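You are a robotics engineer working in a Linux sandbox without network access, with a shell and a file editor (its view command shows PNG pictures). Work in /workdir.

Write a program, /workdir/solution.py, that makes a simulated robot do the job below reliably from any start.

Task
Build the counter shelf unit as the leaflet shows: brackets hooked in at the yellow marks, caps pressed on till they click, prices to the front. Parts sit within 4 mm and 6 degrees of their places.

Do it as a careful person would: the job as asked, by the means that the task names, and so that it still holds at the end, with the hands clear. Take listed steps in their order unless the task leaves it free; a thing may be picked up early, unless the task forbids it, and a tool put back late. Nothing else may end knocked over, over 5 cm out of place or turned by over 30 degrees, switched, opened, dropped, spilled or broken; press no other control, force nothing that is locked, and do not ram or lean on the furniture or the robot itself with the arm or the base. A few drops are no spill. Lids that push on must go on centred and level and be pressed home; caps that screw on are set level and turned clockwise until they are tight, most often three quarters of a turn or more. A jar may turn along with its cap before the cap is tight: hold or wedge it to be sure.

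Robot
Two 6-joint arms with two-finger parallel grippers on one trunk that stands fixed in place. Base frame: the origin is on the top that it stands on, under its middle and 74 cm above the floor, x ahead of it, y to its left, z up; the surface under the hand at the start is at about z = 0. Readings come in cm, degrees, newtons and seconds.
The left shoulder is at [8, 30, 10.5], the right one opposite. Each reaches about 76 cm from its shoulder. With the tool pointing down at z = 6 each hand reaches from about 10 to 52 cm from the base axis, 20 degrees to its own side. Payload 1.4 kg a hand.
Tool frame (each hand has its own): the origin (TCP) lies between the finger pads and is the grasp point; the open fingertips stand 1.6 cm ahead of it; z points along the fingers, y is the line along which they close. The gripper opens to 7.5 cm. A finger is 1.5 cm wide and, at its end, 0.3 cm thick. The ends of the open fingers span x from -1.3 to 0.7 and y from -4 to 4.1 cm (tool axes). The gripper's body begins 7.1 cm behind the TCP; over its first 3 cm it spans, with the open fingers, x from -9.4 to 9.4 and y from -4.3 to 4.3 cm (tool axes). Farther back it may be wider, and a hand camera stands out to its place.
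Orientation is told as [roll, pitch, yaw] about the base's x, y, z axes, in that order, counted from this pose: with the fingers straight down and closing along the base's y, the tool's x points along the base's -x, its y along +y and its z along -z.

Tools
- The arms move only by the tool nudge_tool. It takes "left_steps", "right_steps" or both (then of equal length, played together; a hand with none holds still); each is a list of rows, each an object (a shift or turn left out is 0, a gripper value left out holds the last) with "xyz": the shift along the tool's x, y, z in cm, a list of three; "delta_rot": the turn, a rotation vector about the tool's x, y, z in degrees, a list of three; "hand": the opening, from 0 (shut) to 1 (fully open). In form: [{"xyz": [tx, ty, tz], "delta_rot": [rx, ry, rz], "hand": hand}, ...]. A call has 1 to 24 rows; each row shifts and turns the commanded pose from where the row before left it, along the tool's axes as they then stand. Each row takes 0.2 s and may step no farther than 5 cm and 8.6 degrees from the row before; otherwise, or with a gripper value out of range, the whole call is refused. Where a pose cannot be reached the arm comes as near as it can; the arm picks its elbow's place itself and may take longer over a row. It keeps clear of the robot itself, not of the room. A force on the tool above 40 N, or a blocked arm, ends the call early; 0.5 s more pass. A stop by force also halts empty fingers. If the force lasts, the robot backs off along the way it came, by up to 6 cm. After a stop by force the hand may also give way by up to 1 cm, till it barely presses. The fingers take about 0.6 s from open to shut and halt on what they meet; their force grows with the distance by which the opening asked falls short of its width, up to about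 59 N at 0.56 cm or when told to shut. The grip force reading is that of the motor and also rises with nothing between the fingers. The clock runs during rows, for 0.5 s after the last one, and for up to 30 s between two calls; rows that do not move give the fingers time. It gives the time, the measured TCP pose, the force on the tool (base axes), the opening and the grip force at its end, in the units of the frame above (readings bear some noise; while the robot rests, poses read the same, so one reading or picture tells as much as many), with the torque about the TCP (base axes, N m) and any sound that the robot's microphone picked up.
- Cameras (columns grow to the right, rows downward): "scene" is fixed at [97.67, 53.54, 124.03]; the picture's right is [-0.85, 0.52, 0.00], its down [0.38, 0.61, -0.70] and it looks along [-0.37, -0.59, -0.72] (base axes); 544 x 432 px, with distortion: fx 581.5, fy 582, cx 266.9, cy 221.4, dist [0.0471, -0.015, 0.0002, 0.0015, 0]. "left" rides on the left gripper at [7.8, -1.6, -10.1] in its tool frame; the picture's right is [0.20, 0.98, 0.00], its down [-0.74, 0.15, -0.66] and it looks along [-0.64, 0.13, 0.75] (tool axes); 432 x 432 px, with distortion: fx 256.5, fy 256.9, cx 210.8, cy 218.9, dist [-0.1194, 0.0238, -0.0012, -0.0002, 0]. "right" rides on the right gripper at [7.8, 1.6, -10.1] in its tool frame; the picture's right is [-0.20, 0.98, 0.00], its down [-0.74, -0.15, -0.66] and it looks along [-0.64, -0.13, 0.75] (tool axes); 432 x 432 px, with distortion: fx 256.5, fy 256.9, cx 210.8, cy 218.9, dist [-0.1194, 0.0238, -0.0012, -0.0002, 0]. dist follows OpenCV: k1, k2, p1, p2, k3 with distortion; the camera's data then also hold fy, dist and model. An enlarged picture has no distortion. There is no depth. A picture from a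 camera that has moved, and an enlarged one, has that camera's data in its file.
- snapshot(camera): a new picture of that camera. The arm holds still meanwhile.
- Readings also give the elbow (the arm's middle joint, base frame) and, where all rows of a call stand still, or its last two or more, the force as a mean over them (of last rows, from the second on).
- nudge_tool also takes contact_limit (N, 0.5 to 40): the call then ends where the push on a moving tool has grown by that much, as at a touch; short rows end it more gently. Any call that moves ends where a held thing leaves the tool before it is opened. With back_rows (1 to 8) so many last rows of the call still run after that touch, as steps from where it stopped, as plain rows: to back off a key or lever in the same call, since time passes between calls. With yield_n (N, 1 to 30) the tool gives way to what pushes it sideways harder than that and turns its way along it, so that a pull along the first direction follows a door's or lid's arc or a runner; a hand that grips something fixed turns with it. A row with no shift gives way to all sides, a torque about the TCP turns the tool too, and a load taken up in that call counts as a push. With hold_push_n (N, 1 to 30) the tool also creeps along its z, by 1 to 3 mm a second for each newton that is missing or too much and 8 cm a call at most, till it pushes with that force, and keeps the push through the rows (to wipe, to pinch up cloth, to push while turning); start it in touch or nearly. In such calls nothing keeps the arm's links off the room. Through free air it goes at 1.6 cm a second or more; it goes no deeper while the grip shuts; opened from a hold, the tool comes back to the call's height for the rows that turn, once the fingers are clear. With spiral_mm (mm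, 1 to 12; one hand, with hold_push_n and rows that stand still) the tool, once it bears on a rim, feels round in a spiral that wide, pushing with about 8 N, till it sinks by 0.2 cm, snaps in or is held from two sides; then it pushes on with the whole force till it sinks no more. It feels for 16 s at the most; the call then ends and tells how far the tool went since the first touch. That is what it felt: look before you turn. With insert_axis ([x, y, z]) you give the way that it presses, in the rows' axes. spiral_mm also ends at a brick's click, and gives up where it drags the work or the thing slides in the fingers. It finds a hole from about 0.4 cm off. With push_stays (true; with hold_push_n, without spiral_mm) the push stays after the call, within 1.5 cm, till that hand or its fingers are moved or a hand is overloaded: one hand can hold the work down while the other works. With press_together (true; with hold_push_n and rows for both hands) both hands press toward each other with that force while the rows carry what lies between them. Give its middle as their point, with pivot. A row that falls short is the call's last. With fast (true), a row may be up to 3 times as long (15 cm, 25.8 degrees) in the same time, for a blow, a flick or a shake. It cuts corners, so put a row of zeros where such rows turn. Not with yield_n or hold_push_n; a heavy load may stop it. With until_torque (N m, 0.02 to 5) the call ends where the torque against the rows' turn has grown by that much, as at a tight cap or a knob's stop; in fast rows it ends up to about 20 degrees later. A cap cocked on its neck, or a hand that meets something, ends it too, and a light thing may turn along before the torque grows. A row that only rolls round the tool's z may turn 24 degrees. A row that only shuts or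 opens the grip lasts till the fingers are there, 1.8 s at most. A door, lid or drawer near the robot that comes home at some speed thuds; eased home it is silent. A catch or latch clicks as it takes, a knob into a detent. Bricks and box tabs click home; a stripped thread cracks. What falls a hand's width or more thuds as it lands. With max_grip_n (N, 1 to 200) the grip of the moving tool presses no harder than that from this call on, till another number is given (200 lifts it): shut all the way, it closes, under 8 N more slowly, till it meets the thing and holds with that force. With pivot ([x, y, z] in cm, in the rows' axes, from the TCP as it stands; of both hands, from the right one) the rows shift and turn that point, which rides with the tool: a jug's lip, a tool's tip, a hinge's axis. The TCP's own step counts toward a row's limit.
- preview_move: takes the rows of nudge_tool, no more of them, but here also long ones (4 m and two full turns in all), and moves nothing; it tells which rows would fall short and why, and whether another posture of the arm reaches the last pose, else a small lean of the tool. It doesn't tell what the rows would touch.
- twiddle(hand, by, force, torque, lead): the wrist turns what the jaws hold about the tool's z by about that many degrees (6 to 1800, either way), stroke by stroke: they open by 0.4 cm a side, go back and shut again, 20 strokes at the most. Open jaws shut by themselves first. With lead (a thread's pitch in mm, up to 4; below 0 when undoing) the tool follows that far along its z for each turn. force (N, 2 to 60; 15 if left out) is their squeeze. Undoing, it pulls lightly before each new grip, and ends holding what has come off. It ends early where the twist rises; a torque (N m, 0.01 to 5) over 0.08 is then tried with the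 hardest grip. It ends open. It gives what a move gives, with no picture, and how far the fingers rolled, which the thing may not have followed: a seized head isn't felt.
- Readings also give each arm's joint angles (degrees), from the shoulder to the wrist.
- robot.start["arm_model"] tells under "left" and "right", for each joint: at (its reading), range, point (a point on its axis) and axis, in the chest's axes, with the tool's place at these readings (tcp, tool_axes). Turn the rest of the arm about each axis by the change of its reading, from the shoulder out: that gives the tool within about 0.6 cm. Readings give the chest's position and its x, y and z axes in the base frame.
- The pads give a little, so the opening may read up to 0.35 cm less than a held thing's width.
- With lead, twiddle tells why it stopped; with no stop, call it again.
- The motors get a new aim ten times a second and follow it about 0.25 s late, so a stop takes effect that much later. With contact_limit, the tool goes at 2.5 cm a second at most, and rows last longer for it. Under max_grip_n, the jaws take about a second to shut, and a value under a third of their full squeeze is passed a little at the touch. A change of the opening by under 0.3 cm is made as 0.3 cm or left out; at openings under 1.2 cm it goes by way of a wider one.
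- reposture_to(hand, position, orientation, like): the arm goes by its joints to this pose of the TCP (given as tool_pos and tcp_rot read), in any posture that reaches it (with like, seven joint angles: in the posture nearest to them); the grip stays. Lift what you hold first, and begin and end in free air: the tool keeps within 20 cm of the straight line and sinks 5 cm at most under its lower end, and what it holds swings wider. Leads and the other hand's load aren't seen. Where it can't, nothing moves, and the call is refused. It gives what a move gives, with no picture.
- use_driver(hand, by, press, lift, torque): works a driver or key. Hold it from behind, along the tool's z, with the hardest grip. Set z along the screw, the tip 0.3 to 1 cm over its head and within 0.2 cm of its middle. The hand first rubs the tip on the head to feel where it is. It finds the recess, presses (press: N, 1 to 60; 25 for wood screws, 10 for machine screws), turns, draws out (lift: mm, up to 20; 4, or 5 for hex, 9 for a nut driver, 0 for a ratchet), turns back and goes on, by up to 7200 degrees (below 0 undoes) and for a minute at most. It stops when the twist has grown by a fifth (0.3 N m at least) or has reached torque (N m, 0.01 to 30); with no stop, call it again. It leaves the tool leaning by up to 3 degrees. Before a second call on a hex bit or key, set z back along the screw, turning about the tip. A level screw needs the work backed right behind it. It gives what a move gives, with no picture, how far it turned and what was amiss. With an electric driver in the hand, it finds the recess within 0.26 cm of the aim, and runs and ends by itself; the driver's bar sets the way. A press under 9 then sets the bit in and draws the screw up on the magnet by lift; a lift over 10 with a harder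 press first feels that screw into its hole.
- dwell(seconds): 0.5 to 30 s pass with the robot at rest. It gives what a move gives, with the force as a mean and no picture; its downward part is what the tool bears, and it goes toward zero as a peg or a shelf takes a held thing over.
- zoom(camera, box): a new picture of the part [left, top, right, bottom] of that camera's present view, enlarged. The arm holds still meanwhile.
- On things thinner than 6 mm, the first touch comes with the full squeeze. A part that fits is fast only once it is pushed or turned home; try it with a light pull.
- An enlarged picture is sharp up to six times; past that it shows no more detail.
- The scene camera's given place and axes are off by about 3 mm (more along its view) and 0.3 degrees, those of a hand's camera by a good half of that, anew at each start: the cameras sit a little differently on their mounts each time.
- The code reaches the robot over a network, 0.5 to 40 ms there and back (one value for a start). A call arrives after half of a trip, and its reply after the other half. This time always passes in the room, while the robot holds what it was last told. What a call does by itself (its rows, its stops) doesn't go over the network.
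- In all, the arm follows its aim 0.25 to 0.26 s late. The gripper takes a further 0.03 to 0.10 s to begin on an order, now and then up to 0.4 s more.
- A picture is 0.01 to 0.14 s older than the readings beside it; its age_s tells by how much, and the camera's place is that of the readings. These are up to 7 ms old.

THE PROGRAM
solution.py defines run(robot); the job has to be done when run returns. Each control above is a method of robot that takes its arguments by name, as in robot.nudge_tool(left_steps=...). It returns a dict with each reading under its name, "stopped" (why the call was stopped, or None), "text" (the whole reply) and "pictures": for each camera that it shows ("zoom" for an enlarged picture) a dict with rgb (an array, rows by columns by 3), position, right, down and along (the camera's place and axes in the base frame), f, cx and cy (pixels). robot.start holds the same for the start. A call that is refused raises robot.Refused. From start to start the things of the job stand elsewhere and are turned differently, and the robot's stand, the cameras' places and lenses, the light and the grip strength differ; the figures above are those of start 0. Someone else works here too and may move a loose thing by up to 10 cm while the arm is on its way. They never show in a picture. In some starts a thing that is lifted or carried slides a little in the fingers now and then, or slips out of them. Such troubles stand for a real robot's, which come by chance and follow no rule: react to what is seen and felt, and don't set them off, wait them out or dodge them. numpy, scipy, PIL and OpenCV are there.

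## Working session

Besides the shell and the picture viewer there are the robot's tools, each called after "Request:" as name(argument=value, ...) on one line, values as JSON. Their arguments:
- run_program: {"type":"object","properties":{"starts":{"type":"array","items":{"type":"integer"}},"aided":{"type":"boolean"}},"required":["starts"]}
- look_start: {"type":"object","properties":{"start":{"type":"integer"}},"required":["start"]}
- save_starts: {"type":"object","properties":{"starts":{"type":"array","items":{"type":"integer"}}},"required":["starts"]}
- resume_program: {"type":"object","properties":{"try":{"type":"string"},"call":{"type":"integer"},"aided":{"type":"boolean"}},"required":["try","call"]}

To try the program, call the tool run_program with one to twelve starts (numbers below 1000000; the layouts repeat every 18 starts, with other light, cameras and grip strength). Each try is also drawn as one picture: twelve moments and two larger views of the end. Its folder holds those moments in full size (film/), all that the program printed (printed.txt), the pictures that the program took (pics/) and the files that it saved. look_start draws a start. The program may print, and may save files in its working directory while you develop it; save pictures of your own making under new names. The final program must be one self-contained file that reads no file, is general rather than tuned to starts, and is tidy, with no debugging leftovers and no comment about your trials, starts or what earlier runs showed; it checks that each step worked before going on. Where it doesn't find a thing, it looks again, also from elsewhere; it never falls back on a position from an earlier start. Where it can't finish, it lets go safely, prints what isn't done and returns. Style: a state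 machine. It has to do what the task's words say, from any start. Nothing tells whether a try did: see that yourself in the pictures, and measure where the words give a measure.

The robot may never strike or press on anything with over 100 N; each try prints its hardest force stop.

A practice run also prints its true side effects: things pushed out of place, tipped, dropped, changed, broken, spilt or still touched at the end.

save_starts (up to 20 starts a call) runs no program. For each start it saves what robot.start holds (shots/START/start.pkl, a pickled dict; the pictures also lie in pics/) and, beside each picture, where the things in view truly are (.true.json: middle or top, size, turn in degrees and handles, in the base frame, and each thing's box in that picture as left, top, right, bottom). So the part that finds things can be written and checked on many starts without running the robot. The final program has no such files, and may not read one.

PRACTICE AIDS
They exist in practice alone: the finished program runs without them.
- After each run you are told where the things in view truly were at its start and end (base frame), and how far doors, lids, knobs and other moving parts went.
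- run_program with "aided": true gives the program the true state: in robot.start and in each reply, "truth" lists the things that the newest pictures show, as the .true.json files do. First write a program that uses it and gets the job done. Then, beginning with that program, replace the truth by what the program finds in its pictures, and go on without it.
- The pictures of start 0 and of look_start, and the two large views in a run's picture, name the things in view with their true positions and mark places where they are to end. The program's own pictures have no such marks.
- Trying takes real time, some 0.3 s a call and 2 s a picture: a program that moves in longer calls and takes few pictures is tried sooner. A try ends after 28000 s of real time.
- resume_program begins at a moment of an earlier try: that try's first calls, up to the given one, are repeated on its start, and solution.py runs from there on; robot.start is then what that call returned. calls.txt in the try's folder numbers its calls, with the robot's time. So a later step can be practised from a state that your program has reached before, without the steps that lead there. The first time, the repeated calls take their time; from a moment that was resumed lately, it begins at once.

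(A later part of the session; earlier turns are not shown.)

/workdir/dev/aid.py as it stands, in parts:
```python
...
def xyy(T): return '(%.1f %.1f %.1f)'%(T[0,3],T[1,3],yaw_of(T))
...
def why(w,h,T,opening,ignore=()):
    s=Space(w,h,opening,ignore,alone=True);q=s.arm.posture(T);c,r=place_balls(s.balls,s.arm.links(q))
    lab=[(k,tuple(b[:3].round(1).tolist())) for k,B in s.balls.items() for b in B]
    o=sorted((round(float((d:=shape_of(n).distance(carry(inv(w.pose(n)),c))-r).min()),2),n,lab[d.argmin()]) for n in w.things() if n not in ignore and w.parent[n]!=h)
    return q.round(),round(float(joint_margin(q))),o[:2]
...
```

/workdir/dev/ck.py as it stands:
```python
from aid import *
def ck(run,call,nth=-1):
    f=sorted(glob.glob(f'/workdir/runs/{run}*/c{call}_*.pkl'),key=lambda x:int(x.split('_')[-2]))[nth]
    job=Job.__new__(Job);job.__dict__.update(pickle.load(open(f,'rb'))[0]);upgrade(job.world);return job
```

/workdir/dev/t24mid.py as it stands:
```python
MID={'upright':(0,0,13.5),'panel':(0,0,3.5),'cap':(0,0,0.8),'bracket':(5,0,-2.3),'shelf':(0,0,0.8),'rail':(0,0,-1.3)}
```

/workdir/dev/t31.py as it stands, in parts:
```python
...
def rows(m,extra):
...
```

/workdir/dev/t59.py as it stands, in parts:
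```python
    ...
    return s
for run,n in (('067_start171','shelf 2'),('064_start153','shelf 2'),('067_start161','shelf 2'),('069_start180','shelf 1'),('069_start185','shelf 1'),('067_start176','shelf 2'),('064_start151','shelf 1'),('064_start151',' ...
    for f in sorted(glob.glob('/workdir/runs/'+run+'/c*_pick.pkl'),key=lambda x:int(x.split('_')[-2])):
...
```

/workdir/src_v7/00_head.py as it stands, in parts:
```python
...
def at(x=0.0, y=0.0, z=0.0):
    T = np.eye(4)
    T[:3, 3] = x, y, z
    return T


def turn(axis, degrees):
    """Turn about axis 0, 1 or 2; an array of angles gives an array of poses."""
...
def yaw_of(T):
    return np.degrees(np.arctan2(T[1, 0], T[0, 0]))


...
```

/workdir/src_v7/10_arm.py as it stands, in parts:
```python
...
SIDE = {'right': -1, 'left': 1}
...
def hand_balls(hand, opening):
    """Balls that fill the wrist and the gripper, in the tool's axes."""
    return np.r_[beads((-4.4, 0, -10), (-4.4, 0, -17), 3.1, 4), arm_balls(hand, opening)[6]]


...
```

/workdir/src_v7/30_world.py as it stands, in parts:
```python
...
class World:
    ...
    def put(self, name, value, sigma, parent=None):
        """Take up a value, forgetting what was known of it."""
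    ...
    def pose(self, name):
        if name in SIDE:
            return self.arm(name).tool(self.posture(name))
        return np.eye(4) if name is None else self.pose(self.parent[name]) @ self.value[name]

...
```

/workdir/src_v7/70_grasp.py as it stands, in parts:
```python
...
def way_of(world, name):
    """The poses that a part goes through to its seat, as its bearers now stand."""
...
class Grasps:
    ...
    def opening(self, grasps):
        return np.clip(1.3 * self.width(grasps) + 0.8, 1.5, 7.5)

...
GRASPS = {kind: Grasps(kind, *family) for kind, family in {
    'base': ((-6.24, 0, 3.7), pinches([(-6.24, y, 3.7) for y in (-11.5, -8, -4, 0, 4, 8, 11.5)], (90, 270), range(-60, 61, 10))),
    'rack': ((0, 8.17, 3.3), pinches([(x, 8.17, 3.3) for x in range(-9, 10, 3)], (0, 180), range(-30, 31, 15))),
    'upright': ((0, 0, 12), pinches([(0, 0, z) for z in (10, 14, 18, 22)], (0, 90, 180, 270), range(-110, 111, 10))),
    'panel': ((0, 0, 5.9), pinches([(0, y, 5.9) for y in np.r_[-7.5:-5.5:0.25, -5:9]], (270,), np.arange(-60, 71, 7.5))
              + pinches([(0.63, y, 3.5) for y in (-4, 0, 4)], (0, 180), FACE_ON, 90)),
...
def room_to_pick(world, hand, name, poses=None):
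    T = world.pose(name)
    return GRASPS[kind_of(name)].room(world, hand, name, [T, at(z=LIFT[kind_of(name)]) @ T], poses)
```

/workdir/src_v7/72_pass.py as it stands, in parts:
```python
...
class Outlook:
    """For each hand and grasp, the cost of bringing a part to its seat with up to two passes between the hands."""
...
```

```bash
cd /workdir && cat > dev/t60.py <<'E'
from rec import *
from ck import ck
job=ck('069_start185',1080);w=job.world;print(job.todo,xyy(w.pose('rack')))
w.put('shelf 2',way_of(w,'shelf 2')[-1],np.zeros(6))
n='rail 2';G=GRASPS['rail'];print(len(G.rows))
for s in(90,-90):
    w.put(n,at(38.2,-20,2.46)@turn(2,yaw_of(w.pose('rack'))+90-3)@turn(1,s)@at(z=1.3),np.zeros(6))
    o=Outlook(w,n,400)
    for h in SIDE:
        r=room_to_pick(w,h,n)[0];print(s,h,[(G.rows[k].tolist(),round(float(r[k]),2),round(float(o.costs[h][k]),2)) for k in np.argsort(-r)[:3]])
        k=r.argmax();print('   ',why(w,h,w.pose(n)@G.poses[k],G.opening(G.poses[k]),[n]))
print(hand_balls('right',4.2)[:12].round(2))
E
python dev/t60.py; grep -n "def hand_balls" -A22 src/*.py
```

```text
['bracket 4', 'shelf 2', 'rail 2'] (47.0 -13.8 6.9)
544
90 right [([0.0, 0.0, -1.3, 90.0, 0.0, 90.0], 0.44, 1.09), ([0.0, -5.0, -1.3, 90.0, 0.0, 100.0], 0.4, 1.16), ([0.0, 0.0, -1.3, 90.0, 0.0, 120.0], 0.39, 1.16)]
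    (array([17., 26., 95., 59.,  1., 14.]), 24, [(-0.81, 'mount right', (1, (0.0, 0.0, 0.0))), (0.44, 'rack', (6, (-0.2, -2.2, 1.3)))])
90 left [([0.0, 6.0, -0.2, 0.0, 90.0, -15.0], -0.03, 0.66), ([0.0, 6.0, -0.2, 0.0, 270.0, 35.0], -0.03, 0.57), ([0.0, 6.0, -0.2, 0.0, 90.0, 0.0], -0.03, 1.47)]
    (array([-66.,  53., 125., -88.,   5.,  89.]), 0, [(-3.46, 'base', (2, (-6.0, -1.0, 24.5))), (-2.55, 'shelf 1', (2, (-6.0, 0.0, 17.5)))])
-90 right [([0.0, 0.0, -1.3, 90.0, 180.0, 90.0], 0.44, 1.09), ([0.0, -5.0, -1.3, 90.0, 180.0, 100.0], 0.4, 1.16), ([0.0, 0.0, -1.3, 90.0, 180.0, 120.0], 0.39, 1.13)]
    (array([17., 26., 95., 59.,  1., 14.]), 24, [(-0.81, 'mount right', (1, (0.0, 0.0, 0.0))), (0.44, 'rack', (6, (-0.2, -2.2, 1.3)))])
-90 left [([0.0, 6.0, -2.4, 0.0, 270.0, 180.0], -0.03, 0.62), ([0.0, 6.0, -2.4, 0.0, 270.0, 170.0], -0.16, 0.62), ([0.0, -6.0, -2.4, 0.0, 270.0, 150.0], -2.6, 0.62)]
    (array([-59.,  53., 124., -88.,  27.,  89.]), 0, [(-3.5, 'base', (2, (-6.0, -1.0, 24.5))), (-2.31, 'rack', (6, (8.4, -1.7, -10.9)))])
[[ -4.4    0.   -10.     3.1 ]
 [ -4.4    0.   -12.33   3.1 ]
 [ -4.4    0.   -14.67   3.1 ]
 [ -4.4    0.   -17.     3.1 ]
 [ -1.     0.3  -11.7    0.8 ]
 [  0.22   0.47 -11.62   0.8 ]
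 [  1.43   0.63 -11.53   0.8 ]
 [  2.65   0.8  -11.45   0.8 ]
 [  3.87   0.97 -11.37   0.8 ]
 [  5.08   1.13 -11.28   0.8 ]
 [  6.3    1.3  -11.2    0.8 ]
 [  8.4    1.7  -10.9    1.55]]
src/10_arm.py:108:def hand_balls(hand, opening):
src/10_arm.py-109-    """Balls that fill the wrist and the gripper, in the tool's axes."""
src/10_arm.py-110-    return np.r_[beads((-4.4, 0, -10), (-4.4, 0, -17), 3.1, 4), arm_balls(hand, opening)[6]]
src/10_arm.py-111-
src/10_arm.py-112-
src/10_arm.py-113-def place_balls(balls, poses):
src/10_arm.py-114-    """Centres and radii of the balls of all links, for one posture or an array of them."""
src/10_arm.py-115-    centres = [b[:, :3] @ np.swapaxes(poses[k][..., :3, :3], -1, -2) + poses[k][..., None, :3, 3] for k, b in balls.items()]
src/10_arm.py-116-    return np.concatenate(centres, -2), np.concatenate([b[:, 3] for b in balls.values()])
```

```bash
cd /workdir && sed -n 1205,1262p runs/071_start1013/calls.txt | cut -c1-200 | paste - - -; cat src/60_motion.py
```

```text
1205 1817.3 s reposture_to	1206 1821.1 s nudge_tool	1207 1821.2 s zoom
1208 1821.2 s zoom	1209 1821.2 s zoom	1210 1824.3 s nudge_tool
1211 1825.5 s nudge_tool	1212 1826.6 s nudge_tool	1213 1827.8 s nudge_tool
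1214 1828.9 s nudge_tool	1215 1830.0 s nudge_tool	1216 1830.1 s zoom
1217 1830.1 s zoom	1218 1830.2 s zoom	1219 1832.9 s nudge_tool
1220 1834.2 s nudge_tool	1221 1835.6 s nudge_tool	1222 1840.5 s nudge_tool
1223 1842.1 s nudge_tool	1224 1842.1 s zoom	1225 1842.1 s zoom
1226 1842.2 s zoom	1227 1844.9 s nudge_tool	1228 1849.9 s nudge_tool
1229 1851.6 s nudge_tool	1230 1852.8 s nudge_tool	1231 1852.8 s zoom
1232 1852.8 s zoom	1233 1852.9 s zoom	1234 1855.4 s nudge_tool
1235 1858.0 s nudge_tool	1236 1858.1 s zoom	1237 1858.1 s zoom
1238 1858.2 s zoom	1239 1859.6 s zoom	1240 1890.3 s reposture_to
1241 1893.9 s nudge_tool	1242 1894.6 s reposture_to	1243 1899.2 s nudge_tool
1244 1899.2 s zoom	1245 1900.6 s reposture_to	1246 1904.6 s nudge_tool
1247 1904.6 s zoom	1248 1904.7 s zoom	1249 1905.1 s zoom
1250 1935.9 s reposture_to	1251 1939.8 s nudge_tool	1252 1939.9 s zoom
1253 1941.8 s reposture_to	1254 1945.2 s nudge_tool	1255 1945.2 s zoom
1256 1945.3 s zoom	1257 1945.5 s zoom	1258 1976.3 s reposture_to
1259 1979.6 s nudge_tool	1260 1979.6 s zoom	1261 1981.6 s reposture_to
1262 1984.5 s nudge_tool		


# ---------------------------------------------------------------- moving and looking

FRICTION = np.array([0.2, 0.1, 0.1, 0.2, 0.3, 0.28])  # degrees that a joint trails its order
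LOAD_FRICTION = np.array([0, 0.07, 0.075, 0.27, 0.1, 0])  # and more for each N m that it bears
COMPLIANCE = np.degrees(0.01 / np.array([80, 80, 80, 12, 12, 12]))  # degrees per N cm
MOST_STRAIN = 17  # a joint that is held back by much more than this counts as blocked
MOST_LAG = 3.5  # in free air a joint never stays this far behind
SHAKE = np.array([1, 1, -1, 1, -1, 1])


class Trouble(Exception):
    """A step did not go as it should."""


def read_joints(reply, hand):
    """The joint readings, sharpened by the finer reading of the tool's place."""
    j, s = reply[hand + '_joint angles'], -SIDE[hand]
    q = np.array([s * j[0], j[1], j[3], j[4], s * (j[5] - 90), s * j[6]])
    places = RECKONED[hand].tool(q + np.r_[np.zeros((1, 6)), np.eye(6)])[:, :3, 3]
    slopes = places[1:] - places[0]
    return q + slopes @ np.linalg.solve(slopes.T @ slopes + 0.1 * np.eye(3), reply[hand + '_tool_pos'] - places[0])


def row_lengths(postures, hand):
    """The steps between postures, as shares of what one row may do."""
    steps = np.diff(RECKONED[hand].tool(postures), axis=0)
    turns = np.degrees(norm(steps[:, :3, :3].reshape(-1, 9)) / np.sqrt(2))
    return np.maximum.reduce([norm(steps[:, :3, 3]) / 4, turns / 8.4, np.abs(np.diff(postures, axis=0)).max(1) / 10])


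def strained(arm, poses, force):
    """The postures to order, so that the tool in each of these poses pushes with that force."""
    q = arm.posture(poses)
    work = arm.tool(q[:, None] + np.r_[np.zeros((1, 6)), np.eye(6)])[..., :3, 3] @ force
    return q + COMPLIANCE * np.degrees(work[:, 1:] - work[:, :1])


def force_at(point, force):
    return np.r_[np.cross(point, force), force]


class Rig:
    """The robot's controls, in terms of joint angles, and the world's record of where the arms are."""

    def __init__(self, robot):
        self.world = world = World()
        self.robot, self.order, self.clicked = robot, {}, False
        self.sag, self.push = dict.fromkeys(SIDE, np.zeros(6)), dict.fromkeys(SIDE, np.zeros(6))
        scene = robot.start['pictures']['scene']
        world.put('scene camera', axes_pose(*(scene[k] for k in ('position', 'right', 'down', 'along'))), spread(0.3, 0.3, 0.3, 0.6))
        self.lens = {camera: View(camera + ' camera', picture) for camera, picture in robot.start['pictures'].items()}
        for hand, arm in RECKONED.items():
            world.put(hand + ' foot', arm.foot, np.array([0.25, 1, 0, 1.2, 0.6, 0.4]))
            world.put(hand + ' zeros', np.zeros(6), ZEROS_SPREAD)
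            world.put(hand + ' bend', BEND, BEND_SPREAD)
            world.put(hand + ' play', np.zeros(6), np.zeros(6))
            world.put(hand + ' camera', HAND_CAMERA[hand], spread(0.2, 0.2, 0.15, 0.25), hand)
            for x, z in ((40, 11), (25, 5), (35, 25)):  # an arm's readings are set true for the tool pointing down ahead of it
                world.joints[hand] = arm.posture(at(x, arm.foot[1, 3], z) @ DOWN)
                world.observe(hand, (x, arm.foot[1, 3], z), 0.12)
            world.loosen(hand + ' play', PLAY)
            world.joints[hand] = self.order[hand] = read_joints(robot.start, hand)
        self.take(robot.start)

    def take(self, reply):
        self.reply = reply
        for hand in SIDE:
            q = read_joints(reply, hand)
            self.world.fade(hand + ' play', np.exp(-np.abs(q - self.world.joints[hand]).max() / 25), PLAY)
            self.world.joints[hand], self.world.opening[hand] = q, reply[hand + '_opening']
        return reply

    def call(self, control, **arguments):
        try:
            reply = getattr(self.robot, control)(**arguments)
        except self.robot.Refused as refusal:
            raise Trouble(f'{control} was refused: {refusal}') from refusal
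        self.clicked |= any(line.startswith('heard') and ('snap' in line or 'click' in line) for line in reply['text'].splitlines())
        return reply

    def anchor(self, hand, q):
        """Order a posture close by outright, so that the rows after it count from a known pose."""
        T, s = RECKONED[hand].tool(q), -SIDE[hand]
        angles = Rotation.from_matrix((T @ DOWN)[:3, :3]).as_euler('xyz', degrees=True)
        like = np.array([s * q[0], q[1], 0, q[2], q[3], s * q[4] + 90, s * q[5]])
        with contextlib.suppress(Trouble):
            self.take(self.call('reposture_to', hand=hand, position=T[:3, 3].tolist(), orientation=angles.tolist(), like=like.tolist()))
            self.order[hand] = q

    def send(self, hand, rows):
        reply = self.take(self.call('nudge_tool', **{hand + '_steps': rows}))
        if reply['stopped'] or 'out of reach' in reply['text']:
            self.order[hand], self.push[hand] = self.world.joints[hand], np.zeros(6)
            self.anchor(hand, self.world.joints[hand] + self.sag[hand])
            raise Trouble(f'the {hand} arm stopped: {reply["stopped"] or "out of reach"}')

    def play(self, hand, postures):
        """Order the postures, one row for each unless the step is too long for a row."""
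        postures = np.vstack([self.order[hand], np.clip(postures, LOW + 0.3, HIGH - 0.3)])
        counts = row_lengths(postures, hand).astype(int) + 1
        postures = np.concatenate([np.linspace(a, b, n + 1)[1:] for a, b, n in zip(postures, postures[1:], counts)])
        for batch in np.array_split(postures, -(-len(postures) // 24)):
            poses = RECKONED[hand].tool(np.vstack([self.order[hand], batch]))
            steps = [unscrew(inv(a) @ b).tolist() for a, b in zip(poses, poses[1:])]
            self.order[hand] = batch[-1]
            self.send(hand, [{'delta_rot': step[:3], 'xyz': step[3:]} for step in steps])

    def follow(self, hand, rows, pushes, shake):
        """Take the arm through postures, one a row, each with its push (torque about the origin, force).

        Each joint is ordered ahead by its sag, its friction and its load; shaking keeps it from sticking.
        """
        world, last, orders = self.world, self.world.joints[hand], []
        for q, push in zip(map(world.arm(hand).off_stops, rows), pushes):
            poses = world.arm(hand).links(q)
            aim = q - world.give(hand, q - world.give(hand, q))
            friction = FRICTION + LOAD_FRICTION * np.abs(weight_torques(poses))
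            for name in world.riders(hand):
                push = push + force_at(carry(poses[6] @ world.value[name], shape_of(name).middle), WEIGHTS[kind_of(name)] * UP)
            strain = COMPLIANCE * np.degrees(push @ joint_twists(poses))
            rest = aim + self.sag[hand] + strain / max(np.abs(strain).max() / MOST_STRAIN, 1)
            orders.append(rest + friction * (np.tanh((aim - last) / 0.04) + shake * SHAKE * (-1) ** len(orders)))
            last = aim
        self.push[hand] = pushes[-1]
        self.play(hand, orders + [orders[-1], rest])
        return last - world.joints[hand]

    def drive(self, hand, path, pace=0.9, space=None, push=np.zeros(6), shake=0.0):
        """Take the arm along a path of postures, slowly where the space is tight, building up a push on the way."""
        path = [self.world.posture(hand), *path]
        fine = np.concatenate([np.linspace(a, b, int(np.abs(b - a).max()) + 2) for a, b in zip(path, path[1:])])
        if space:
            pace = pace * (space.clearance(fine[1:], 4) / 4).clip(0.2)
        count = np.r_[0, np.cumsum(row_lengths(fine, hand) / pace + 1e-9)]
        times = np.linspace(0, count[-1], int(count[-1]) + 2)[1:]
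        rows = np.stack([np.interp(times, count, column) for column in fine.T], 1)
        lacking = np.maximum(1 - np.arange(1, len(rows) + 1) / min(len(rows), 4), 0)
        return self.follow(hand, rows, push - np.outer(lacking, push - self.push[hand]), shake)

    def glide(self, hand, T, pace=0.25, **options):
        """Move the tool straight to T."""
        path = self.world.arm(hand).posture(np.array([between(self.world.pose(hand), T, share) for share in np.linspace(0.1, 1, 10)]))
        if joint_margin(path).min() < -4:
            raise Trouble(f'the {hand} arm cannot reach')
        return self.drive(hand, path, pace, **options)

    def relax(self, hand):
        """Stop pushing."""
        if self.push[hand].any() or np.abs(self.order[hand] - self.world.joints[hand]).max() > MOST_LAG:
            self.glide(hand, self.world.pose(hand))

    def learn_sag(self, hand, lag, gain):
        """Take up how far the arm fell short in what should be free air."""
        if np.abs(lag).max() > MOST_LAG:
            self.relax(hand)
            raise Trouble(f'something holds the {hand} arm back')
        self.sag[hand] = (self.sag[hand] + gain * lag.clip(-1, 1)).clip(-1.5, 1.5)

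    def settle(self, hand, T, points=((0, 0, 0),), within=0.1):
        """In free air, bring the tool to T, till these points of it are that close to their places."""
        for gain in (0.7, 0.5, 0.4, 0.4, 0.3, 0.3):
            if norm(carry(T, points) - carry(self.world.pose(hand), points)).max() < within:
                break
            self.learn_sag(hand, self.glide(hand, T), gain)

    def travel(self, hand, q):
        """Go to the posture q round whatever is in the way, if possible keeping a load over the table."""
        space, start = Space(self.world, hand), self.world.posture(hand)
        front = table_front(self.world) - 8 if self.world.riders(hand) else np.inf
        path = space.route(start, q, 2.5, front) or space.route(start, q, 1.2) or space.route(start, q, 0.3)
        if not path:
            raise Trouble(f'the {hand} arm has no clear way')
        self.anchor(hand, self.order[hand])
        self.learn_sag(hand, self.drive(hand, path[1:], space=space), 0.7)

    def grip(self, hand, opening):
        if abs(opening - self.world.opening[hand]) > 0.25:
            self.send(hand, [{'hand': float(min(opening / 7.5, 1))}] * 3)

    def snapshot(self, camera):
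        return View(camera + ' camera', self.call('snapshot', camera=camera)['pictures'][camera])

    def zoom(self, camera, points, rim=10):
        """An enlarged view of the points."""
        lens = self.lens[camera]
        pixels = lens.pixels(carry(inv(self.world.pose(camera + ' camera')), points)).clip(0, lens.size)
        low, high = pixels.min(0) - rim, pixels.max(0) + rim
        half = lens.size / 2 * np.clip(((high - low) / lens.size).max(), 1 / 6, 0.99)
        middle = np.clip((low + high) / 2, half, lens.size - 1 - half)
        corners = [int(v) for v in np.r_[middle - half, middle + half]]
        return View(camera + ' camera', self.call('zoom', camera=camera, box=corners)['pictures']['zoom'])
```

```bash
cd /workdir && cat src/45_search.py; sed -n 95,169p src/30_world.py
```

```text
# ---------------------------------------------------------------- searching a picture for a thing

def unexplained(world, view, width):
    """A mask of the view, without the edges of known things, the arms and the rack's slots."""
    mask = np.ones(view.rgb.shape[:2], np.float32)
    spots = [(pixel, width) for pixel in Outline(world, view, world.things(), 3).pixels]
    slots = [(carry(world.pose('rack'), SLOTS), np.full(len(SLOTS), 0.55))] if 'rack' in world.value else []
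    for centres, radii in [world.balls(hand) for hand in SIDE] + slots:
        centres = carry(inv(world.pose(view.camera)), centres)
        spots += [(view.pixels(c), view.focal[0] * r / c[2]) for c, r in zip(centres, radii) if c[2] > r + 4]
    for pixel, radius in spots:
        cv2.circle(mask, tuple(pixel.round().astype(int).tolist()), int(radius + 0.5), 0, -1)
    return mask


def edge_field(view, mask, pixels):
    """For a grid on a level plane, the edge through each cell: a complex number with twice the angle of its normal."""
    image = view.colours(pixels)
    slope = cv2.Sobel(image, cv2.CV_32F, 0, 1, scale=1 / 8) + 1j * cv2.Sobel(image, cv2.CV_32F, 1, 0, scale=1 / 8)
    square = (slope ** 2).sum(2)
    a, b, power = (cv2.GaussianBlur(v, (0, 0), 1.0) for v in (square.real, square.imag, (np.abs(slope) ** 2).sum(2)))
    free = cv2.remap(mask, *np.moveaxis(pixels.astype(np.float32), 2, 0), cv2.INTER_LINEAR)
    return (free * (a + 1j * b) / (cv2.dilate(power, None) + (3 * view.grain + 0.03 * image.mean(2)) ** 2)).astype(np.complex64)


def level_edges(shapes, eye, spacing):
    """Points along the level edges that the eye sees of some shapes, and the edges' directions as complex numbers."""
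    rows = []
    for shape, T in shapes:
        tangents = shape.tangents @ T[:3, :3].T
        keep = shape.facing(carry(inv(T), eye)) & (np.abs(tangents[:, 2]) < 0.9) & (shape.rank % int(spacing / Shape.STEP) == 0)
        rows.append(np.c_[carry(T, shape.points[keep]), carry(T, (shape.points + 0.02 * shape.outward)[keep]), tangents[keep]])
    rows = np.concatenate(rows)
    for shape, T in shapes:
        rows = rows[~shape.hides(carry(inv(T), eye), carry(inv(T), rows[:, 3:6]))]
    points, tangents = rows[:, :3], rows[:, 6:]
    run = unit(tangents - (points - eye) * tangents[:, 2:] / (points - eye)[:, 2:])
    return points, run[:, 0] + 1j * run[:, 1]


def distinct(found, name, count, apart):
    """The best of some scored poses of a thing, none of which is nearly another."""
    poses, marks = [], shape_of(name).middle if name.startswith('cap') else shape_of(name).bounds
    for score, T in sorted(found, key=lambda item: -item[0]):
        if len(poses) < count and all(np.max(norm(carry(T, marks) - carry(other, marks))) > apart for _, other in poses):
            poses.append((score, T))
    return poses


def likely_poses(world, view, members, rests, middle, span, count=5):
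    """Scores and poses for a thing, with the members that ride on it, in one of its resting poses within the span of a point."""
    name, camera = next(iter(members)), world.pose(view.camera)
    size = norm(shape_of(name).high - shape_of(name).low)
    cell = np.clip(size / 100, 0.12, 0.4)
    rim, cells = int((size + 8) / cell), int(span / cell)
    line = cell * np.arange(-cells - rim, cells + rim + 1)
    grid = box(middle[0] + line, middle[1] + line, (0,)).reshape(len(line), len(line), 3)
    mask = unexplained(world, view, 0.3 * view.focal[0] / norm(camera[:3, 3] - middle) + 1)
    places = grid[rim:rim + 2 * cells + 1:2, rim:rim + 2 * cells + 1:2]
    in_reach = (np.min([norm(places - arm.foot[:3, 3]) for arm in RECKONED.values()], 0) < 78) & (places[..., 0] > -5)
    fields, found = {}, []
    widest = 30 if name == 'leaflet' else 180  # the leaflet faces away from the wall
    for rest, yaw in itertools.product(rests, np.arange(-widest, widest, np.clip(90 / size, 2, 30))):
        T = turn(2, yaw) @ rest
        shapes = [(shape_of(part), T @ home) for part, home in members.items()]
        points, runs = level_edges(shapes, camera[:3, 3] - (*middle[:2], 0), 4 * cell)
        ways = (np.real((runs * np.exp(-1j * np.radians(yaw))) ** 2) > -0.9).astype(int)
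        scores, counts = np.zeros((2, cells + 1, cells + 1), np.complex64), np.bincount(ways, minlength=2) + 2
        for (i, j, k), run, way in zip(np.round(points / cell).astype(int) + (rim, rim, 0), runs, ways):
            if k not in fields:
                fields[k] = edge_field(view, mask, view.pixels(carry(inv(camera), grid + k * cell * UP)))
            scores[way] -= fields[k][i:i + 2 * cells + 1:2, j:j + 2 * cells + 1:2] * np.complex64(run ** -2)
        score = np.float32(scores.real.sum(0) / counts.sum() + (scores.real / counts[:, None, None]).min(0)) * in_reach
        peaks = np.argwhere((score == cv2.dilate(score, np.ones((9, 9)))) & (score > 0.7 * score.max()))
        found += [(score[tuple(peak)], at(*places[tuple(peak)]) @ T) for peak in peaks]
    return distinct(found, name, count, 2.5)


def standing_out(world, view, name):
    """How cleanly a thing's silhouette parts its own colour from that of the ground, up to 1."""
    camera = inv(world.pose(name)) @ world.pose(view.camera)
    colours = view.image[::3, ::3]
    pixels = 3 * box(*map(range, colours.shape[:2]), (0,))[:, 1::-1]
    far = carry(camera, 500 * np.c_[(pixels - view.centre) / view.focal, np.ones(len(pixels))])
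    mask = shape_of(name).hides(camera[:3, 3], far).reshape(colours.shape[:2]).astype(np.uint8)
    brush = np.ones([int(0.4 * view.focal[0] / norm(camera[:3, 3])) * 2 + 3] * 2, np.uint8)
    inner, outer = colours[mask > cv2.erode(mask, brush)], colours[mask < cv2.dilate(mask, brush)]
    if not len(inner) or not len(outer):
        return 0.0
    own, ground = np.median(colours[mask > 0], 0), np.median(outer, 0)
    return np.mean(norm(inner - own) < norm(inner - ground)) - np.mean(norm(outer - own) < norm(outer - ground))


def edge_distances(world, view, point):
    """For twelve directions, how far each pixel lies from an unexplained edge that runs that way, in cm at the point's distance."""
    scale = view.focal[0] / norm(world.pose(view.camera)[:3, 3] - point)
    image = cv2.GaussianBlur(view.image, (0, 0), 0.8)
    dx, dy = (cv2.Sobel(image, cv2.CV_32F, *order) / (view.grain + 0.003 * image) for order in ((1, 0), (0, 1)))
    edges = cv2.Canny(np.int16(dx), np.int16(dy), 10, 22, L2gradient=True) * unexplained(world, view, 0.1 * scale + 1) > 0
    angles = np.angle(((dx + 1j * dy) ** 2).sum(2))
    masks = [edges & (np.cos(angles - k * np.pi / 6) < -0.85) for k in range(12)]
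    return np.array([cv2.distanceTransform(np.uint8(~mask), cv2.DIST_L2, 3) for mask in masks]) / scale


def jostled(poses, middle, degrees, shifts):
    """The poses, turned at random about a point of theirs and shifted at random."""
    turns = Rotation.from_rotvec(degrees * RNG.normal(size=(len(poses), 3)), degrees=True).as_matrix()
    moved = np.array(poses)
    moved[:, :3, :3] = poses[:, :3, :3] @ turns
    moved[:, :3, 3] += (poses - moved)[:, :3, :3] @ middle + shifts * RNG.normal(size=(len(poses), 3))
    return moved


def lying_poses(world, shape, near, span, count):
    """Poses at random round a point in which a shape lies on one of its sides, a broad one most often, on what is below."""
    sides = np.array([turn(1, 90), turn(0, 90), at(), turn(1, -90), turn(0, -90), turn(0, 180)])
    odds = np.tile((shape.high - shape.low) ** -1.5, 2)
    poses = turn(2, RNG.uniform(0, 360, count)) @ sides[RNG.choice(6, count, p=odds / odds.sum())] @ at(*-shape.middle)
    line = np.arange(-2 * span, 2 * span + 1)
    heights = np.arange(max(near[2], 0) + 5, -0.3, -0.25)
    solid = world.distance(box(near[0] + line, near[1] + line, heights)).reshape(len(line), len(line), -1) < 0.13
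    shifts = ((0.5 * span + 2) * RNG.normal(size=(count, 2))).clip(line[0], line[-1])
    ground = heights[solid.argmax(2)][tuple((shifts - line[0]).round().astype(int).T)]
    poses[:, :3, 3] += np.c_[near[:2] + shifts, ground + np.abs(poses[:, 2, :3]) @ (shape.high - shape.middle)]
    return poses


def fallen_poses(world, views, name, near, span, count=10):
    """Scores and poses for a part that may lie any way up, within about the span of the pose near."""
    shape = shape_of(name)
    k = RNG.choice(len(shape.points), 70, replace=False)
    maps = [edge_distances(world, view, near[:3, 3]) for view in views]
    swing = 115 / np.sqrt(norm(shape.high - shape.low) ** 2 - (shape.high - shape.low) ** 2)  # degrees that move its corners by a cm

    def score(poses, width):
        spots = np.float32(np.r_[shape.points[k], shape.bounds] @ poses[:, :3, :3].swapaxes(1, 2) + poses[:, None, :3, 3])
        gaps = world.distance(spots)
        total, free = -0.15 * np.maximum(gaps.min(1) - 2 * width, 0), gaps[:, :len(k)] > -0.15 - width
        if width < 0.5:  # something must bear it from below
            total -= 0.1 * (world.distance(spots - 2 * width * UP, 0) >= np.minimum(gaps - width, 0)).all(1)
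        for view, distances in zip(views, maps):
            seen = (inv(world.pose(view.camera)) @ poses).transpose(0, 2, 1).astype(np.float32)
            points, tangents, first, second = (np.float32(vectors[k]) @ seen[:, :3, :3]
                                               for vectors in (shape.points, shape.tangents, *shape.faces.swapaxes(0, 1)))
            points += seen[:, 3:, :3]
            first, second = ((face * points).sum(2) < 0 for face in (first, second))
            pixels = view.pixels(points)
            run = (view.pixels(points + 0.1 * tangents) - pixels) @ (1, 1j)
            x, y = np.moveaxis(pixels.round().clip(0, view.size - 1).astype(int), 2, 0)
            met = free * view.shows(pixels) / (1 + (distances[np.round(np.angle(run) * 12 / np.pi).astype(int) % 12, y, x] / width) ** 2)
            weights = np.where(shape.rounded[k], first != second, first | second) * np.abs(run)
            total += (weights * met).sum(1) / (weights.sum(1) + 1e-6) / len(views)
        return total

    sizes = RNG.uniform(0.05, 1, (10, 10000, 1))
    poses = [jostled(np.tile(near, (len(size), 1, 1)), shape.middle, size * swing, size * (1, 1, 0.6)) for size in 0.6 * span * sizes]
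    lying = np.split(lying_poses(world, shape, carry(near, shape.middle), span, sizes.size), len(sizes))
    poses += [jostled(batch, shape.middle, size * swing, size * UP) for batch, size in zip(lying, 3 * sizes ** 2)]
    poses = np.concatenate([batch[np.argsort(score(batch, 0.7))[-12:]] for batch in poses])
    for width in (0.7, 0.6, 0.5, 0.4, 0.3, 0.25, 0.2, 0.15):
        poses = jostled(np.repeat(poses, 50, 0), shape.middle, 0.7 * width * swing, 0.7 * width)
        scores = score(poses, width)
        best = 50 * np.arange(len(poses) // 50) + scores.reshape(-1, 50).argmax(1)
        poses, scores = poses[best], scores[best]
    if len(shape.planes) == 1:  # a plain solid looks the same when turned over: take it to have turned least
        flips = at(*shape.middle) @ np.array([at(), turn(0, 180), turn(1, 180), turn(2, 180)]) @ at(*-shape.middle)
        poses = [max(T @ flips, key=lambda flipped: (flipped * near)[:3, :3].sum()) for T in poses]
    return distinct(zip(scores, poses), name, count, 1)


def is_turned_over(world, view, name):
    """Whether a rail shows print on what is taken for its back, or none on what is taken for its front."""
    camera = inv(world.pose(name)) @ world.pose(view.camera)
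    line = box((0.47 * np.sign(camera[0, 3]),), np.arange(-10, 10, 0.1), (-1.3,))
    pixels = view.pixels(carry(inv(camera), line))
    seen = view.shows(pixels) & ~world.hidden(world.pose(view.camera)[:3, 3], carry(world.pose(name), line))
    if seen.mean() < 0.5 or abs(unit(camera[:3, 3])[0]) < 0.4:
        return None
    shade = np.log(view.colours(pixels[None, seen])[0, :, :2].sum(1) + 20)
    return (np.percentile(np.abs(shade[3:] - shade[:-3]), 70) > 0.095) != (camera[0, 3] > 0)
        """Leave some things out for a while. What was known of them stands, unless they are taken up anew meanwhile."""
        known = {name: self.value.pop(name) for name in names if name in self.value}
        try:
            yield
        finally:
            self.value = {**known, **self.value}

    def shift(self, step):
        for name, value in self.value.items():
            own = step[self.slot[name]]
            self.value[name] = value @ screw(np.linalg.solve(body_twists(value), own)) if value.ndim == 2 else value + own

    def things(self):
        return [name for name in self.value if kind_of(name) in SHAPES]

    def riders(self, bearer):
        """All that a hand or a thing bears."""
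        return [rider for name in self.things() if self.parent[name] == bearer for rider in [name] + self.riders(name)]

    def arm(self, hand):
        return Arm(self.value[hand + ' foot'], self.value[hand + ' zeros'])

    def give(self, hand, read):
        """By how much the joints bend and wobble at these readings."""
        return bend_terms(read) @ self.value[hand + ' bend'] + self.value[hand + ' play']

    def posture(self, hand):
        return self.joints[hand] + self.give(hand, self.joints[hand])

    def frame(self, name):
        """The pose of a thing, tool or camera, and its twist for a unit of each unknown."""
        if name is None:
            return np.eye(4), np.zeros((6, len(self.cov)))
        if name in SIDE:
            poses, twists = self.arm(name).links(self.posture(name)), self.frame(name + ' foot')[1]
            twists[:, self.slot[name + ' play']] = twists[:, self.slot[name + ' zeros']] = joint_twists(poses)
            twists[:, self.slot[name + ' bend']] = joint_twists(poses) @ bend_terms(self.joints[name])
            return poses[6], twists
        T, twists = self.frame(self.parent[name])
        twists[:, self.slot[name]] = body_twists(T) / np.diag(body_twists(at()))
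        return T @ self.value[name], twists

    def pose(self, name):
        if name in SIDE:
            return self.arm(name).tool(self.posture(name))
        return np.eye(4) if name is None else self.pose(self.parent[name]) @ self.value[name]

    def balls(self, hand):
        """Centres and radii of the balls that fill an arm."""
        return place_balls(arm_balls(hand, self.opening[hand]), self.arm(hand).links(self.posture(hand)))

    def distance(self, points, enough=2):
        """How far each point is from the table or the nearest thing, up to enough; below zero inside."""
        gaps = np.minimum(points[..., 2], enough)
        for name in self.things():
            shape, T = shape_of(name), self.pose(name)
            corners = carry(T, shape.extent)
            near = np.all([(points[..., k] > side.min() - enough) & (points[..., k] < side.max() + enough) for k, side in enumerate(corners.T)], 0)
            gaps[near] = np.minimum(gaps[near], shape.distance(carry(inv(T), points[near])))
        return gaps

    def hidden(self, eye, points):
        """Which points a thing or an arm hides from the eye."""
        hidden = np.zeros(len(points), bool)
        for name in self.things():
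            back = inv(self.pose(name))
            hidden[~hidden] = shape_of(name).hides(carry(back, eye), carry(back, points[~hidden]))
        for hand in self.joints:
            centres, radii = self.balls(hand)
            apart = norm(centres - eye) > 6
            centres, radii, rays = centres[apart] - eye, 1.15 * radii[apart], points[~hidden] - eye
            along = unit(rays) @ centres.T
            hit = (norm(centres) ** 2 - along ** 2 < radii ** 2) & (along > 0) & (along < norm(rays)[:, None])
            hidden[~hidden] = hit.any(1)
        return hidden
```

```bash
cd /workdir && cat src/40_vision.py; cat dev/har.py
```

```text
# ---------------------------------------------------------------- fitting shapes to pictures

class View:
    """A picture, with the lens that took it."""

    def __init__(self, camera, picture):
        self.camera, self.rgb = camera, picture['rgb']
        self.image = cv2.GaussianBlur(self.rgb.astype(np.float32), (0, 0), 0.7)
        self.size = np.array(self.rgb.shape[1::-1])
        self.focal = np.array([picture['f'], picture.get('fy', picture['f'])])
        self.centre = np.array([picture['cx'], picture['cy']])
        self.dist = np.zeros(5) if picture.get('dist') is None else np.array(picture['dist'])
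        smooth = cv2.blur(self.image, (1, 7))
        self.grain = max(np.median(norm(smooth[:, 2:] - smooth[:, :-2])) / 2, 0.15)

    def pixels(self, points):
        """Pixels of points in the camera's axes; far outside the picture for what lies out of sight."""
        rays = (points[..., :2] / np.maximum(points[..., 2:], 1e-3)).clip(-3, 3)
        if not self.dist.any():
            return rays * self.focal + self.centre
        x, y = np.moveaxis(rays, -1, 0)
        k1, k2, p1, p2, k3 = self.dist
        r = x * x + y * y
        scale = np.where(r < 1.6 * norm(self.size / 2 / self.focal) ** 2, 1 + r * (k1 + r * (k2 + r * k3)), 1)
        return np.stack([x * scale + 2 * p1 * x * y + p2 * (r + 2 * x * x),
                         y * scale + 2 * p2 * x * y + p1 * (r + 2 * y * y)], -1) * self.focal + self.centre

    def shows(self, pixels, rim=4):
        return ((pixels > rim) & (pixels < self.size - 1 - rim)).all(-1)

    def colours(self, pixels):
        pixels = pixels.astype(np.float32)
        return cv2.remap(self.image, pixels[..., 0], pixels[..., 1], cv2.INTER_LINEAR, borderMode=cv2.BORDER_REPLICATE)

    def steps_across(self, pixels, normals, reach):
        """The clearest steps of colour along each normal: their offsets in pixels and their weights."""
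        offsets = np.arange(-reach - 2, reach + 3)
        line = pixels[:, None] + offsets[:, None] * normals[:, None]
        along = (normals[:, ::-1] * (1, -1))[:, None]
        profile = np.mean([self.colours(line + t * along) for t in (-3, -1.5, 0, 1.5, 3)], axis=0)
        slope = norm(profile[:, 2:] - profile[:, :-2]) / 2
        before, here, after = slope[:, :-2], slope[:, 1:-1], slope[:, 2:]
        strength = np.maximum(here - 2.5 * self.grain, 0) * ((here > before) & (here >= after))
        weights = strength / (strength + 2 * self.grain + 0.01 * profile[:, 2:-2].mean(2))
        places = offsets[2:-2] + (0.5 * (after - before) / np.maximum(2 * here - before - after, 1e-6)).clip(-1, 1)
        best = np.argsort(-weights, axis=1)[:, :min(2 + reach // 5, 8)]
        return np.take_along_axis(places, best, 1), np.take_along_axis(weights, best, 1)


class Outline:
    """The visible edge points of some things in a view, and how far each moves across its edge per unknown."""

    def __init__(self, world, view, names, spacing=6):
        camera, camera_twists = world.frame(view.camera)
        eye, back, rows, self.twists = camera[:3, 3], inv(camera), [], []
        for number, name in enumerate(names):
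            shape, (T, twists) = shape_of(name), world.frame(name)
            k = np.flatnonzero(shape.facing(carry(inv(T), eye)))
            pixels = view.pixels(carry(back @ T, shape.points[k]))
            run = view.pixels(carry(back @ T, shape.points[k] + Shape.STEP * shape.tangents[k])) - pixels
            stride = 2 ** np.round(np.log2(spacing / (norm(run) + 1e-3))).clip(0, 8)
            long_enough = (shape.inset[k] * norm(run) / Shape.STEP > 2) | name.startswith('cap')
            keep = view.shows(pixels) & (shape.rank[k] % stride == 0) & long_enough
            k = k[keep]
            rows.append(np.c_[carry(T, shape.points[k]), carry(T, shape.points[k] + 0.02 * shape.outward[k]), pixels[keep],
                              unit(run[keep])[:, ::-1] * (1, -1), np.full(len(k), number), shape.edge[k]])
            self.twists.append(twists - camera_twists)
        rows = np.concatenate(rows)
        rows = rows[~world.hidden(eye, rows[:, 3:6])]
        self.points, self.pixels, self.normals = rows[:, :3], rows[:, 6:8], rows[:, 8:10]
        self.owner, self.edge = rows[:, 10].astype(int), rows[:, 11].astype(int)
        self.pull = np.stack([((view.pixels(carry(back, self.points + 0.01 * e)) - self.pixels) * self.normals).sum(1) / 0.01
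                              for e in np.eye(3)], 1)
        moments = np.c_[np.cross(self.points, self.pull), self.pull]
        self.slopes = np.concatenate([moments[self.owner == n] @ twists for n, twists in enumerate(self.twists)])
        _, which, counts = np.unique(self.owner * 10000 + self.edge, return_inverse=True, return_counts=True)
        self.blur = np.hypot(1.0, 0.025 * norm(self.pull))
        self.variance = 0.3 ** 2 + (0.2 ** 2 + (0.015 * norm(self.pull)) ** 2) * np.maximum(counts[which] / 2, 1)
        self.say = np.zeros(len(rows))  # the few points on a long thing's ends count nearly as much as those on its sides
        for number in set(self.owner):
            normals = self.normals[self.owner == number]
            self.say[self.owner == number] = (normals @ inv(normals.T @ normals + (12 + 0.05 * len(normals)) * np.eye(2)) * normals).sum(1)


def fit(world, views, names, others=()):
    """Fit the edges of some things, and of others round them, to the views. Give both groups' shares of edges met."""
    before = dict(world.value)
    values, vectors = np.linalg.eigh(world.cov)
    root = vectors * np.sqrt(values.clip(0))
    state = np.zeros(len(root))
    for stage in range(3):
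        outlines = [(view, Outline(world, view, [*names, *others], 6 if stage else 10)) for view in views]
        outlines = [(view, o) for view, o in outlines if len(o.points)]
        if sum(len(o.points) for _, o in outlines) < 8:
            return np.zeros(2)
        slopes, blur, variance, say, owner = (np.concatenate([getattr(o, key) for _, o in outlines])
                                              for key in ('slopes', 'blur', 'variance', 'say', 'owner'))
        say = say[:, None] * np.c_[owner < len(names), owner >= len(names)]
        say /= say.sum(0) + 0.02
        slopes = slopes @ root
        values, basis = np.linalg.eigh(slopes.T @ (slopes / variance[:, None]))
        basis = basis[:, values >= min(0.01, values.max())]
        slopes = slopes @ basis
        doubt = np.percentile(norm(slopes), 80)
        reach = int(np.clip(3 * doubt + 3, 5, (90, 10, 5)[stage]))
        places, weights = map(np.concatenate, zip(*[view.steps_across(o.pixels, o.normals, reach) for view, o in outlines]))
        origin = basis.T @ state
        count = (32, 4, 1)[stage]
        steps = RNG.normal(size=(count, len(origin))) * (np.arange(count) > 3)[:, None]
        widths = reach / 3 * 0.5 ** (np.arange(count) % 4)
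        for shrink in (1, 1, 0.7, 0.5, 0.35, 0.25, 0.15, 0.1, 0, 0, 0):
            width = np.maximum(widths[:, None] * shrink, blur)
            misses = places - (steps @ slopes.T)[..., None]
            nearness = weights * np.exp(-0.5 * (misses / width[..., None]) ** 2)
            match = nearness.max(2)
            aims = places[np.arange(len(places)), nearness.argmax(2)]
            trust = match / (match + 0.25) / (variance * width / blur)
            info = (slopes.T * trust[:, None]) @ slopes + np.eye(len(origin))
            steps = np.linalg.solve(info, ((trust * aims) @ slopes - origin)[..., None])[..., 0]
        best = np.argmax(match @ say.sum(1) * min(len(places), 200) - 0.5 * ((steps + origin) ** 2).sum(1))
        state = state + basis @ steps[best]
        world.value = dict(before)
        world.shift(root @ state)
    gain = root @ basis
    world.cov = world.cov - gain @ (np.eye(len(origin)) - np.linalg.inv(info[best])) @ gain.T
    return (match[best] > 0.15) @ say


def is_missing(world, view, names, least=0.55):
    """Whether a view lacks the edges that some things should show in it."""
    outline = Outline(world, view, names, 3)
    if len(outline.points) <= 10:
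        return False
    places, weights = view.steps_across(outline.pixels, outline.normals, 3)
    return ((weights * (np.abs(places) < 1.2)).max(1) > 0.15).mean() < least


def recognise(world, views, names, others=(), doubt=lambda: None, guesses=((),), need=0.7):
    """Fit under one guess after the other, till the edges are met. A later guess must do clearly better to be taken."""
    before, best, record = (world.value, world.cov), None, 0.0
    for guess in guesses:
        world.value, world.cov = dict(before[0]), before[1].copy()
        doubt(*guess)
        own, rest = fit(world, views, names, others)
        if own >= need and own + rest > record + 0.07:
            best, record = (world.value, world.cov), own + rest
            if own > 0.88 and not 0 < rest < 0.8:
                break
    world.value, world.cov = best or before
    return best is not None
# development harness: logging, checkpoints, resume
import lib
from aid import *
import traceback
OPT=dict(truth=False,stop=lambda job,state:False,fits=True,moves=True,recover=True)
class Count:
    def __init__(s,robot,n): s.__dict__.update(robot=robot,n=n,truth={})
    def __getattr__(s,k):
        f=getattr(s.robot,k)
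        if k in('start','Refused'): return f
        def g(**kw):
            s.n+=1;r=f(**kw)
            if k in('zoom','snapshot'):
                t=r.get('truth') or [];s.truth[s.n]=s.__dict__['last']=t if isinstance(t,list) else t.get('things',[])
            extra=[l[:200] for l in r['text'].split('\n') if l and 'joints allow' not in l and 'stop' not in l[:8] and not l.startswith(('time_s','left_','right_','chest','truth','picture'))] if k not in('zoom','snapshot') else []
            if r['stopped'] or extra: print('  !',s.n,r['stopped'],extra)
            return r
        return g
J=[None]
def f2(v): return ' '.join('%.2f'%x for x in np.ravel(v))
SAID={}
def terr(w,truth):
    E={}
    for t in truth:
        N=[n for n in w.things() if kind_of(n)==KIND.get(t['name'])]
        if N and 'centre' in t:
            D={n:carry(w.pose(n),MID[kind_of(n)])-t['centre'] for n in N};n=min(D,key=lambda n:norm(D[n]))
            if n not in E or norm(D[n])>norm(E[n][0]): E[n]=D[n],t
    return E
def audit(s,truth,name=None):
    for n,(e,t) in terr(s.world,truth).items():
        if norm(e)>(.5 if n==name else .8) and norm(e-SAID.get(n,0))>.5: print('Truth',s.robot.n,n,'in '+str(s.world.parent[n]),'off by',e.round(1),'at',t['centre'],'tilt',t.get('tilt'));SAID[n]=e
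        elif norm(e)<.4: SAID.pop(n,None)
def patch():
    fit0,rec0=lib.fit,lib.recognise;S=[]
    def fit(*a,**k): S.append(fit0(*a,**k));return S[-1]
    fs=lambda:' '.join('%.0f/%.0f'%tuple(100*x) if x[1] else '%.0f'%(100*x[0]) for x in S)
    def recognise(w,views,names,*a,**kw):
        S.clear();w0=copy.deepcopy(w);who=names[0] if len(names)==1 else views[0].camera;before=w.pose(who);ok=rec0(w,views,names,*a,**kw);n=J[0].robot.n
        if OPT.get('quiet') or not S: return ok
        if len(names)==1 or S and ((len(S)>1 and S[0][0]) or 0<S[0][0]<.8) or OPT.get('all'): print('  see',n,who,fs(),'moved '+f2(unscrew(inv(before)@w.pose(who))) if ok else 'FAILED')
        if OPT['fits'] and (len(names)==1 or n<45): tile([overlay(w,v,kit(w),1.3) for v in views],3,'v%03d.jpg'%n)
        return ok
    lib.fit,lib.recognise=fit,recognise
    g0=Rig.glide
    def glide(s,hand,T,*a,**kw):
        r=g0(s,hand,T,*a,**kw);E=s.world.pose(hand)
        if OPT['moves'] and sys._getframe(1).f_code.co_name not in OPT.get('mute',('settle','slide','back_up','let_go','advance','seat')): print('   gl',s.robot.n,sys._getframe(1).f_code.co_name,hand[0],'err',f2((E-T)[:3,3]),'|',f2(T[:3,:3]@unscrew(inv(T)@E)[:3]),'F',wrench(s,hand)[:3].round(),'' if kw.get('push') is None else kw['push'][3:].round(1))
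        if sys._getframe(1).f_code.co_name in('advance','seat'): show(s,sys._getframe(1).f_code.co_name[:3])
        return r
    f0=Hands.feel
    def feel(s,n,g,d,F,W): f0(s,n,g,d,F,W);show(s,'w%.2f'%W)
    Hands.feel=feel
    def show(s,lab):
            n=s.todo[0];print('   ',lab,s.robot.n,'F%.1f'%norm(s.push.get(s.world.parent[n],np.zeros(6))[3:]),'part',f2(unscrew(inv(way_of(s.world,n)[-1])@s.world.pose(n))[[3,4,5]]),'|',' '.join('%.1f'%x for x in unscrew(inv(way_of(s.world,n)[-1])@s.world.pose(n))[:3]))
    Rig.glide=glide
    l0=Eyes.look
    def look(s,name,cameras,points=None,size=1.):
        n=s.robot.n;w=copy.deepcopy(s.world);w.cov=w.cov.astype(np.float32);t=time.process_time()
        try: l0(s,name,cameras,points,size)
        finally: audit(s,[t for k in range(n+1,s.robot.n+1) for t in s.robot.truth.get(k,[])],name);pickle.dump(dict(w=w,name=name,cameras=cameras,size=size,n=n,truth=[s.robot.truth.pop(k,None) for k in range(n+1,s.robot.n+1)],state=sys._getframe(1).f_code.co_name,cpu=time.process_time()-t),open('l%04d.pkl'%n,'wb'))
    Eyes.look=look
    k0=Eyes.take_stock
    def take_stock(s):
        k0(s);audit(s,s.robot.last)
        if s.stage=='calibrate' and s.robot.last:
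            E=terr(s.world,s.robot.last);e=np.array([x[0] for x in E.values()]);print('  cal',e.mean(0).round(2),'worst',list(E)[norm(e).argmax()],norm(e).max().round(2))
            for h in SIDE: print('  cal',h,s.world.value[h+' zeros'].round(1),unscrew(inv(RECKONED[h].foot)@s.world.value[h+' foot']).round(1))
    Eyes.take_stock=take_stock
    p0=Rig.grip
    def grip(s,hand,o):
        p0(s,hand,o)
        if o==0: print('  grip',s.robot.n,hand,s.world.opening[hand],s.reply[hand+'_grasp_force'])
    Rig.grip=grip
    s0=Eyes.search
    def search(s,cam,members,*a):
        S.clear();r=s0(s,cam,members,*a);n=next(iter(members));print('  search',s.robot.n,cam,n,fs()[:60],xyy(s.world.pose(n)) if r else 'NONE');return r
    Eyes.search=search
    fp0=Eyes.find_part
    def find_part(s,n):
        S.clear();r=fp0(s,n);T=s.world.pose(n);print('Find',s.robot.n,n,r,fs()[:60],carry(T,MID[kind_of(n)]).round(1),'tilt %.0f'%np.degrees(np.arccos(min(T[2,2],1))));audit(s,s.robot.truth.get(s.robot.n-1,[]),n);return r
    Eyes.find_part=find_part
    h0=Eyes.hunt
    def hunt(s,n,views,span,*a):
        pickle.dump(dict(w=s.world,name=n,span=span,n=s.robot.n,cams=[v.camera.split()[0] for v in views],truth=s.robot.truth.get(s.robot.n-1,[])+s.robot.truth.get(s.robot.n,[])),open('h%04d.pkl'%s.robot.n,'wb'))
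        return h0(s,n,views,span,*a)
    Eyes.hunt=hunt
    r0=Hands.reach
    def reach(s,hand,name,grasp,*a,**k):
        G=GRASPS[kind_of(name)];print('  reach',hand,name,G.rows[np.abs(G.poses-grasp).sum((1,2)).argmin()],s.world.arm(hand).posture(s.world.pose(name)@grasp).round());return r0(s,hand,name,grasp,*a,**k)
    Hands.reach=reach
def key(reply): return 'st_%.1f_%s.pkl'%(reply['time_s'],'_'.join('%.0f'%v for v in reply['right_tool_pos']))
def go(robot,**opt):
    OPT.update(opt);patch()
    if robot.start['time_s']>0:
        if 'resume' not in OPT:
            for d in sorted(glob.glob('/workdir/runs/*_start*'))[::-1]:
                for l in open(d+'/calls.txt') if glob.glob(d+'/c0_*') else []:
                    p=l.split()
                    if len(p)>2 and p[1]=='%.1f'%robot.start['time_s'] and 'resume' not in OPT:
                        for f in glob.glob(f'{d}/c{p[0]}_*_{OPT.get("at","")}*.pkl'):
                            if norm(np.array(pickle.load(open(f,'rb'))[0]['reply']['right_tool_pos'])-robot.start['right_tool_pos'])<.1: OPT['resume']=d.split('/')[-1],int(p[0])
                if 'resume' in OPT: break
        f=glob.glob('/workdir/runs/%s/**/c%d_*.pkl'%OPT['resume'],recursive=True);f=sorted(f,key=lambda x:int(x.split('_')[-2]))[OPT.get('nth',-1)]
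        job=Job.__new__(Job);d,name,n=pickle.load(open(f,'rb'));job.__dict__.update(d);job.robot=Count(robot,n);state=getattr(job,OPT.get('state',name))
        print('resumed',f,robot.start['time_s'],job.reply['time_s']);job.take(robot.start)
    else:
        job=Job(Count(robot,0));state=job.survey
        if OPT['truth']: Job.find_kit=lambda s:from_truth(s.world,which(robot))
    J[0]=job;k=0;seen=[]
    if 'first' in OPT: OPT['first'](job)
    while state:
        k+=1;print('==',job.robot.n,state.__name__,job.todo[:1],'t%.0f cpu%.0f'%(job.reply['time_s'],time.process_time()),flush=True)
        d={a:b for a,b in job.__dict__.items() if a!='robot'};d['reply']={a:b for a,b in job.reply.items() if a!='pictures'}
        for v in job.lens.values(): v.rgb=v.image=None
        pickle.dump((d,state.__name__,job.robot.n),open('c%d_%d_%s.pkl'%(job.robot.n,k,state.__name__.replace('_','')),'wb'))
        seen.append((state.__name__,len(job.todo)))
        if OPT['stop'](job,state.__name__): break
        try: state=job.attempt(state) if OPT['recover'] else state()
        except Exception: print('FAILED',[(f.name,f.lineno) for f in traceback.extract_tb(sys.exc_info()[2])][1:],repr(sys.exc_info()[1]));break
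    print('END',job.todo,job.faults)
    if 'last' in OPT: OPT['last'](job)
import sys
```

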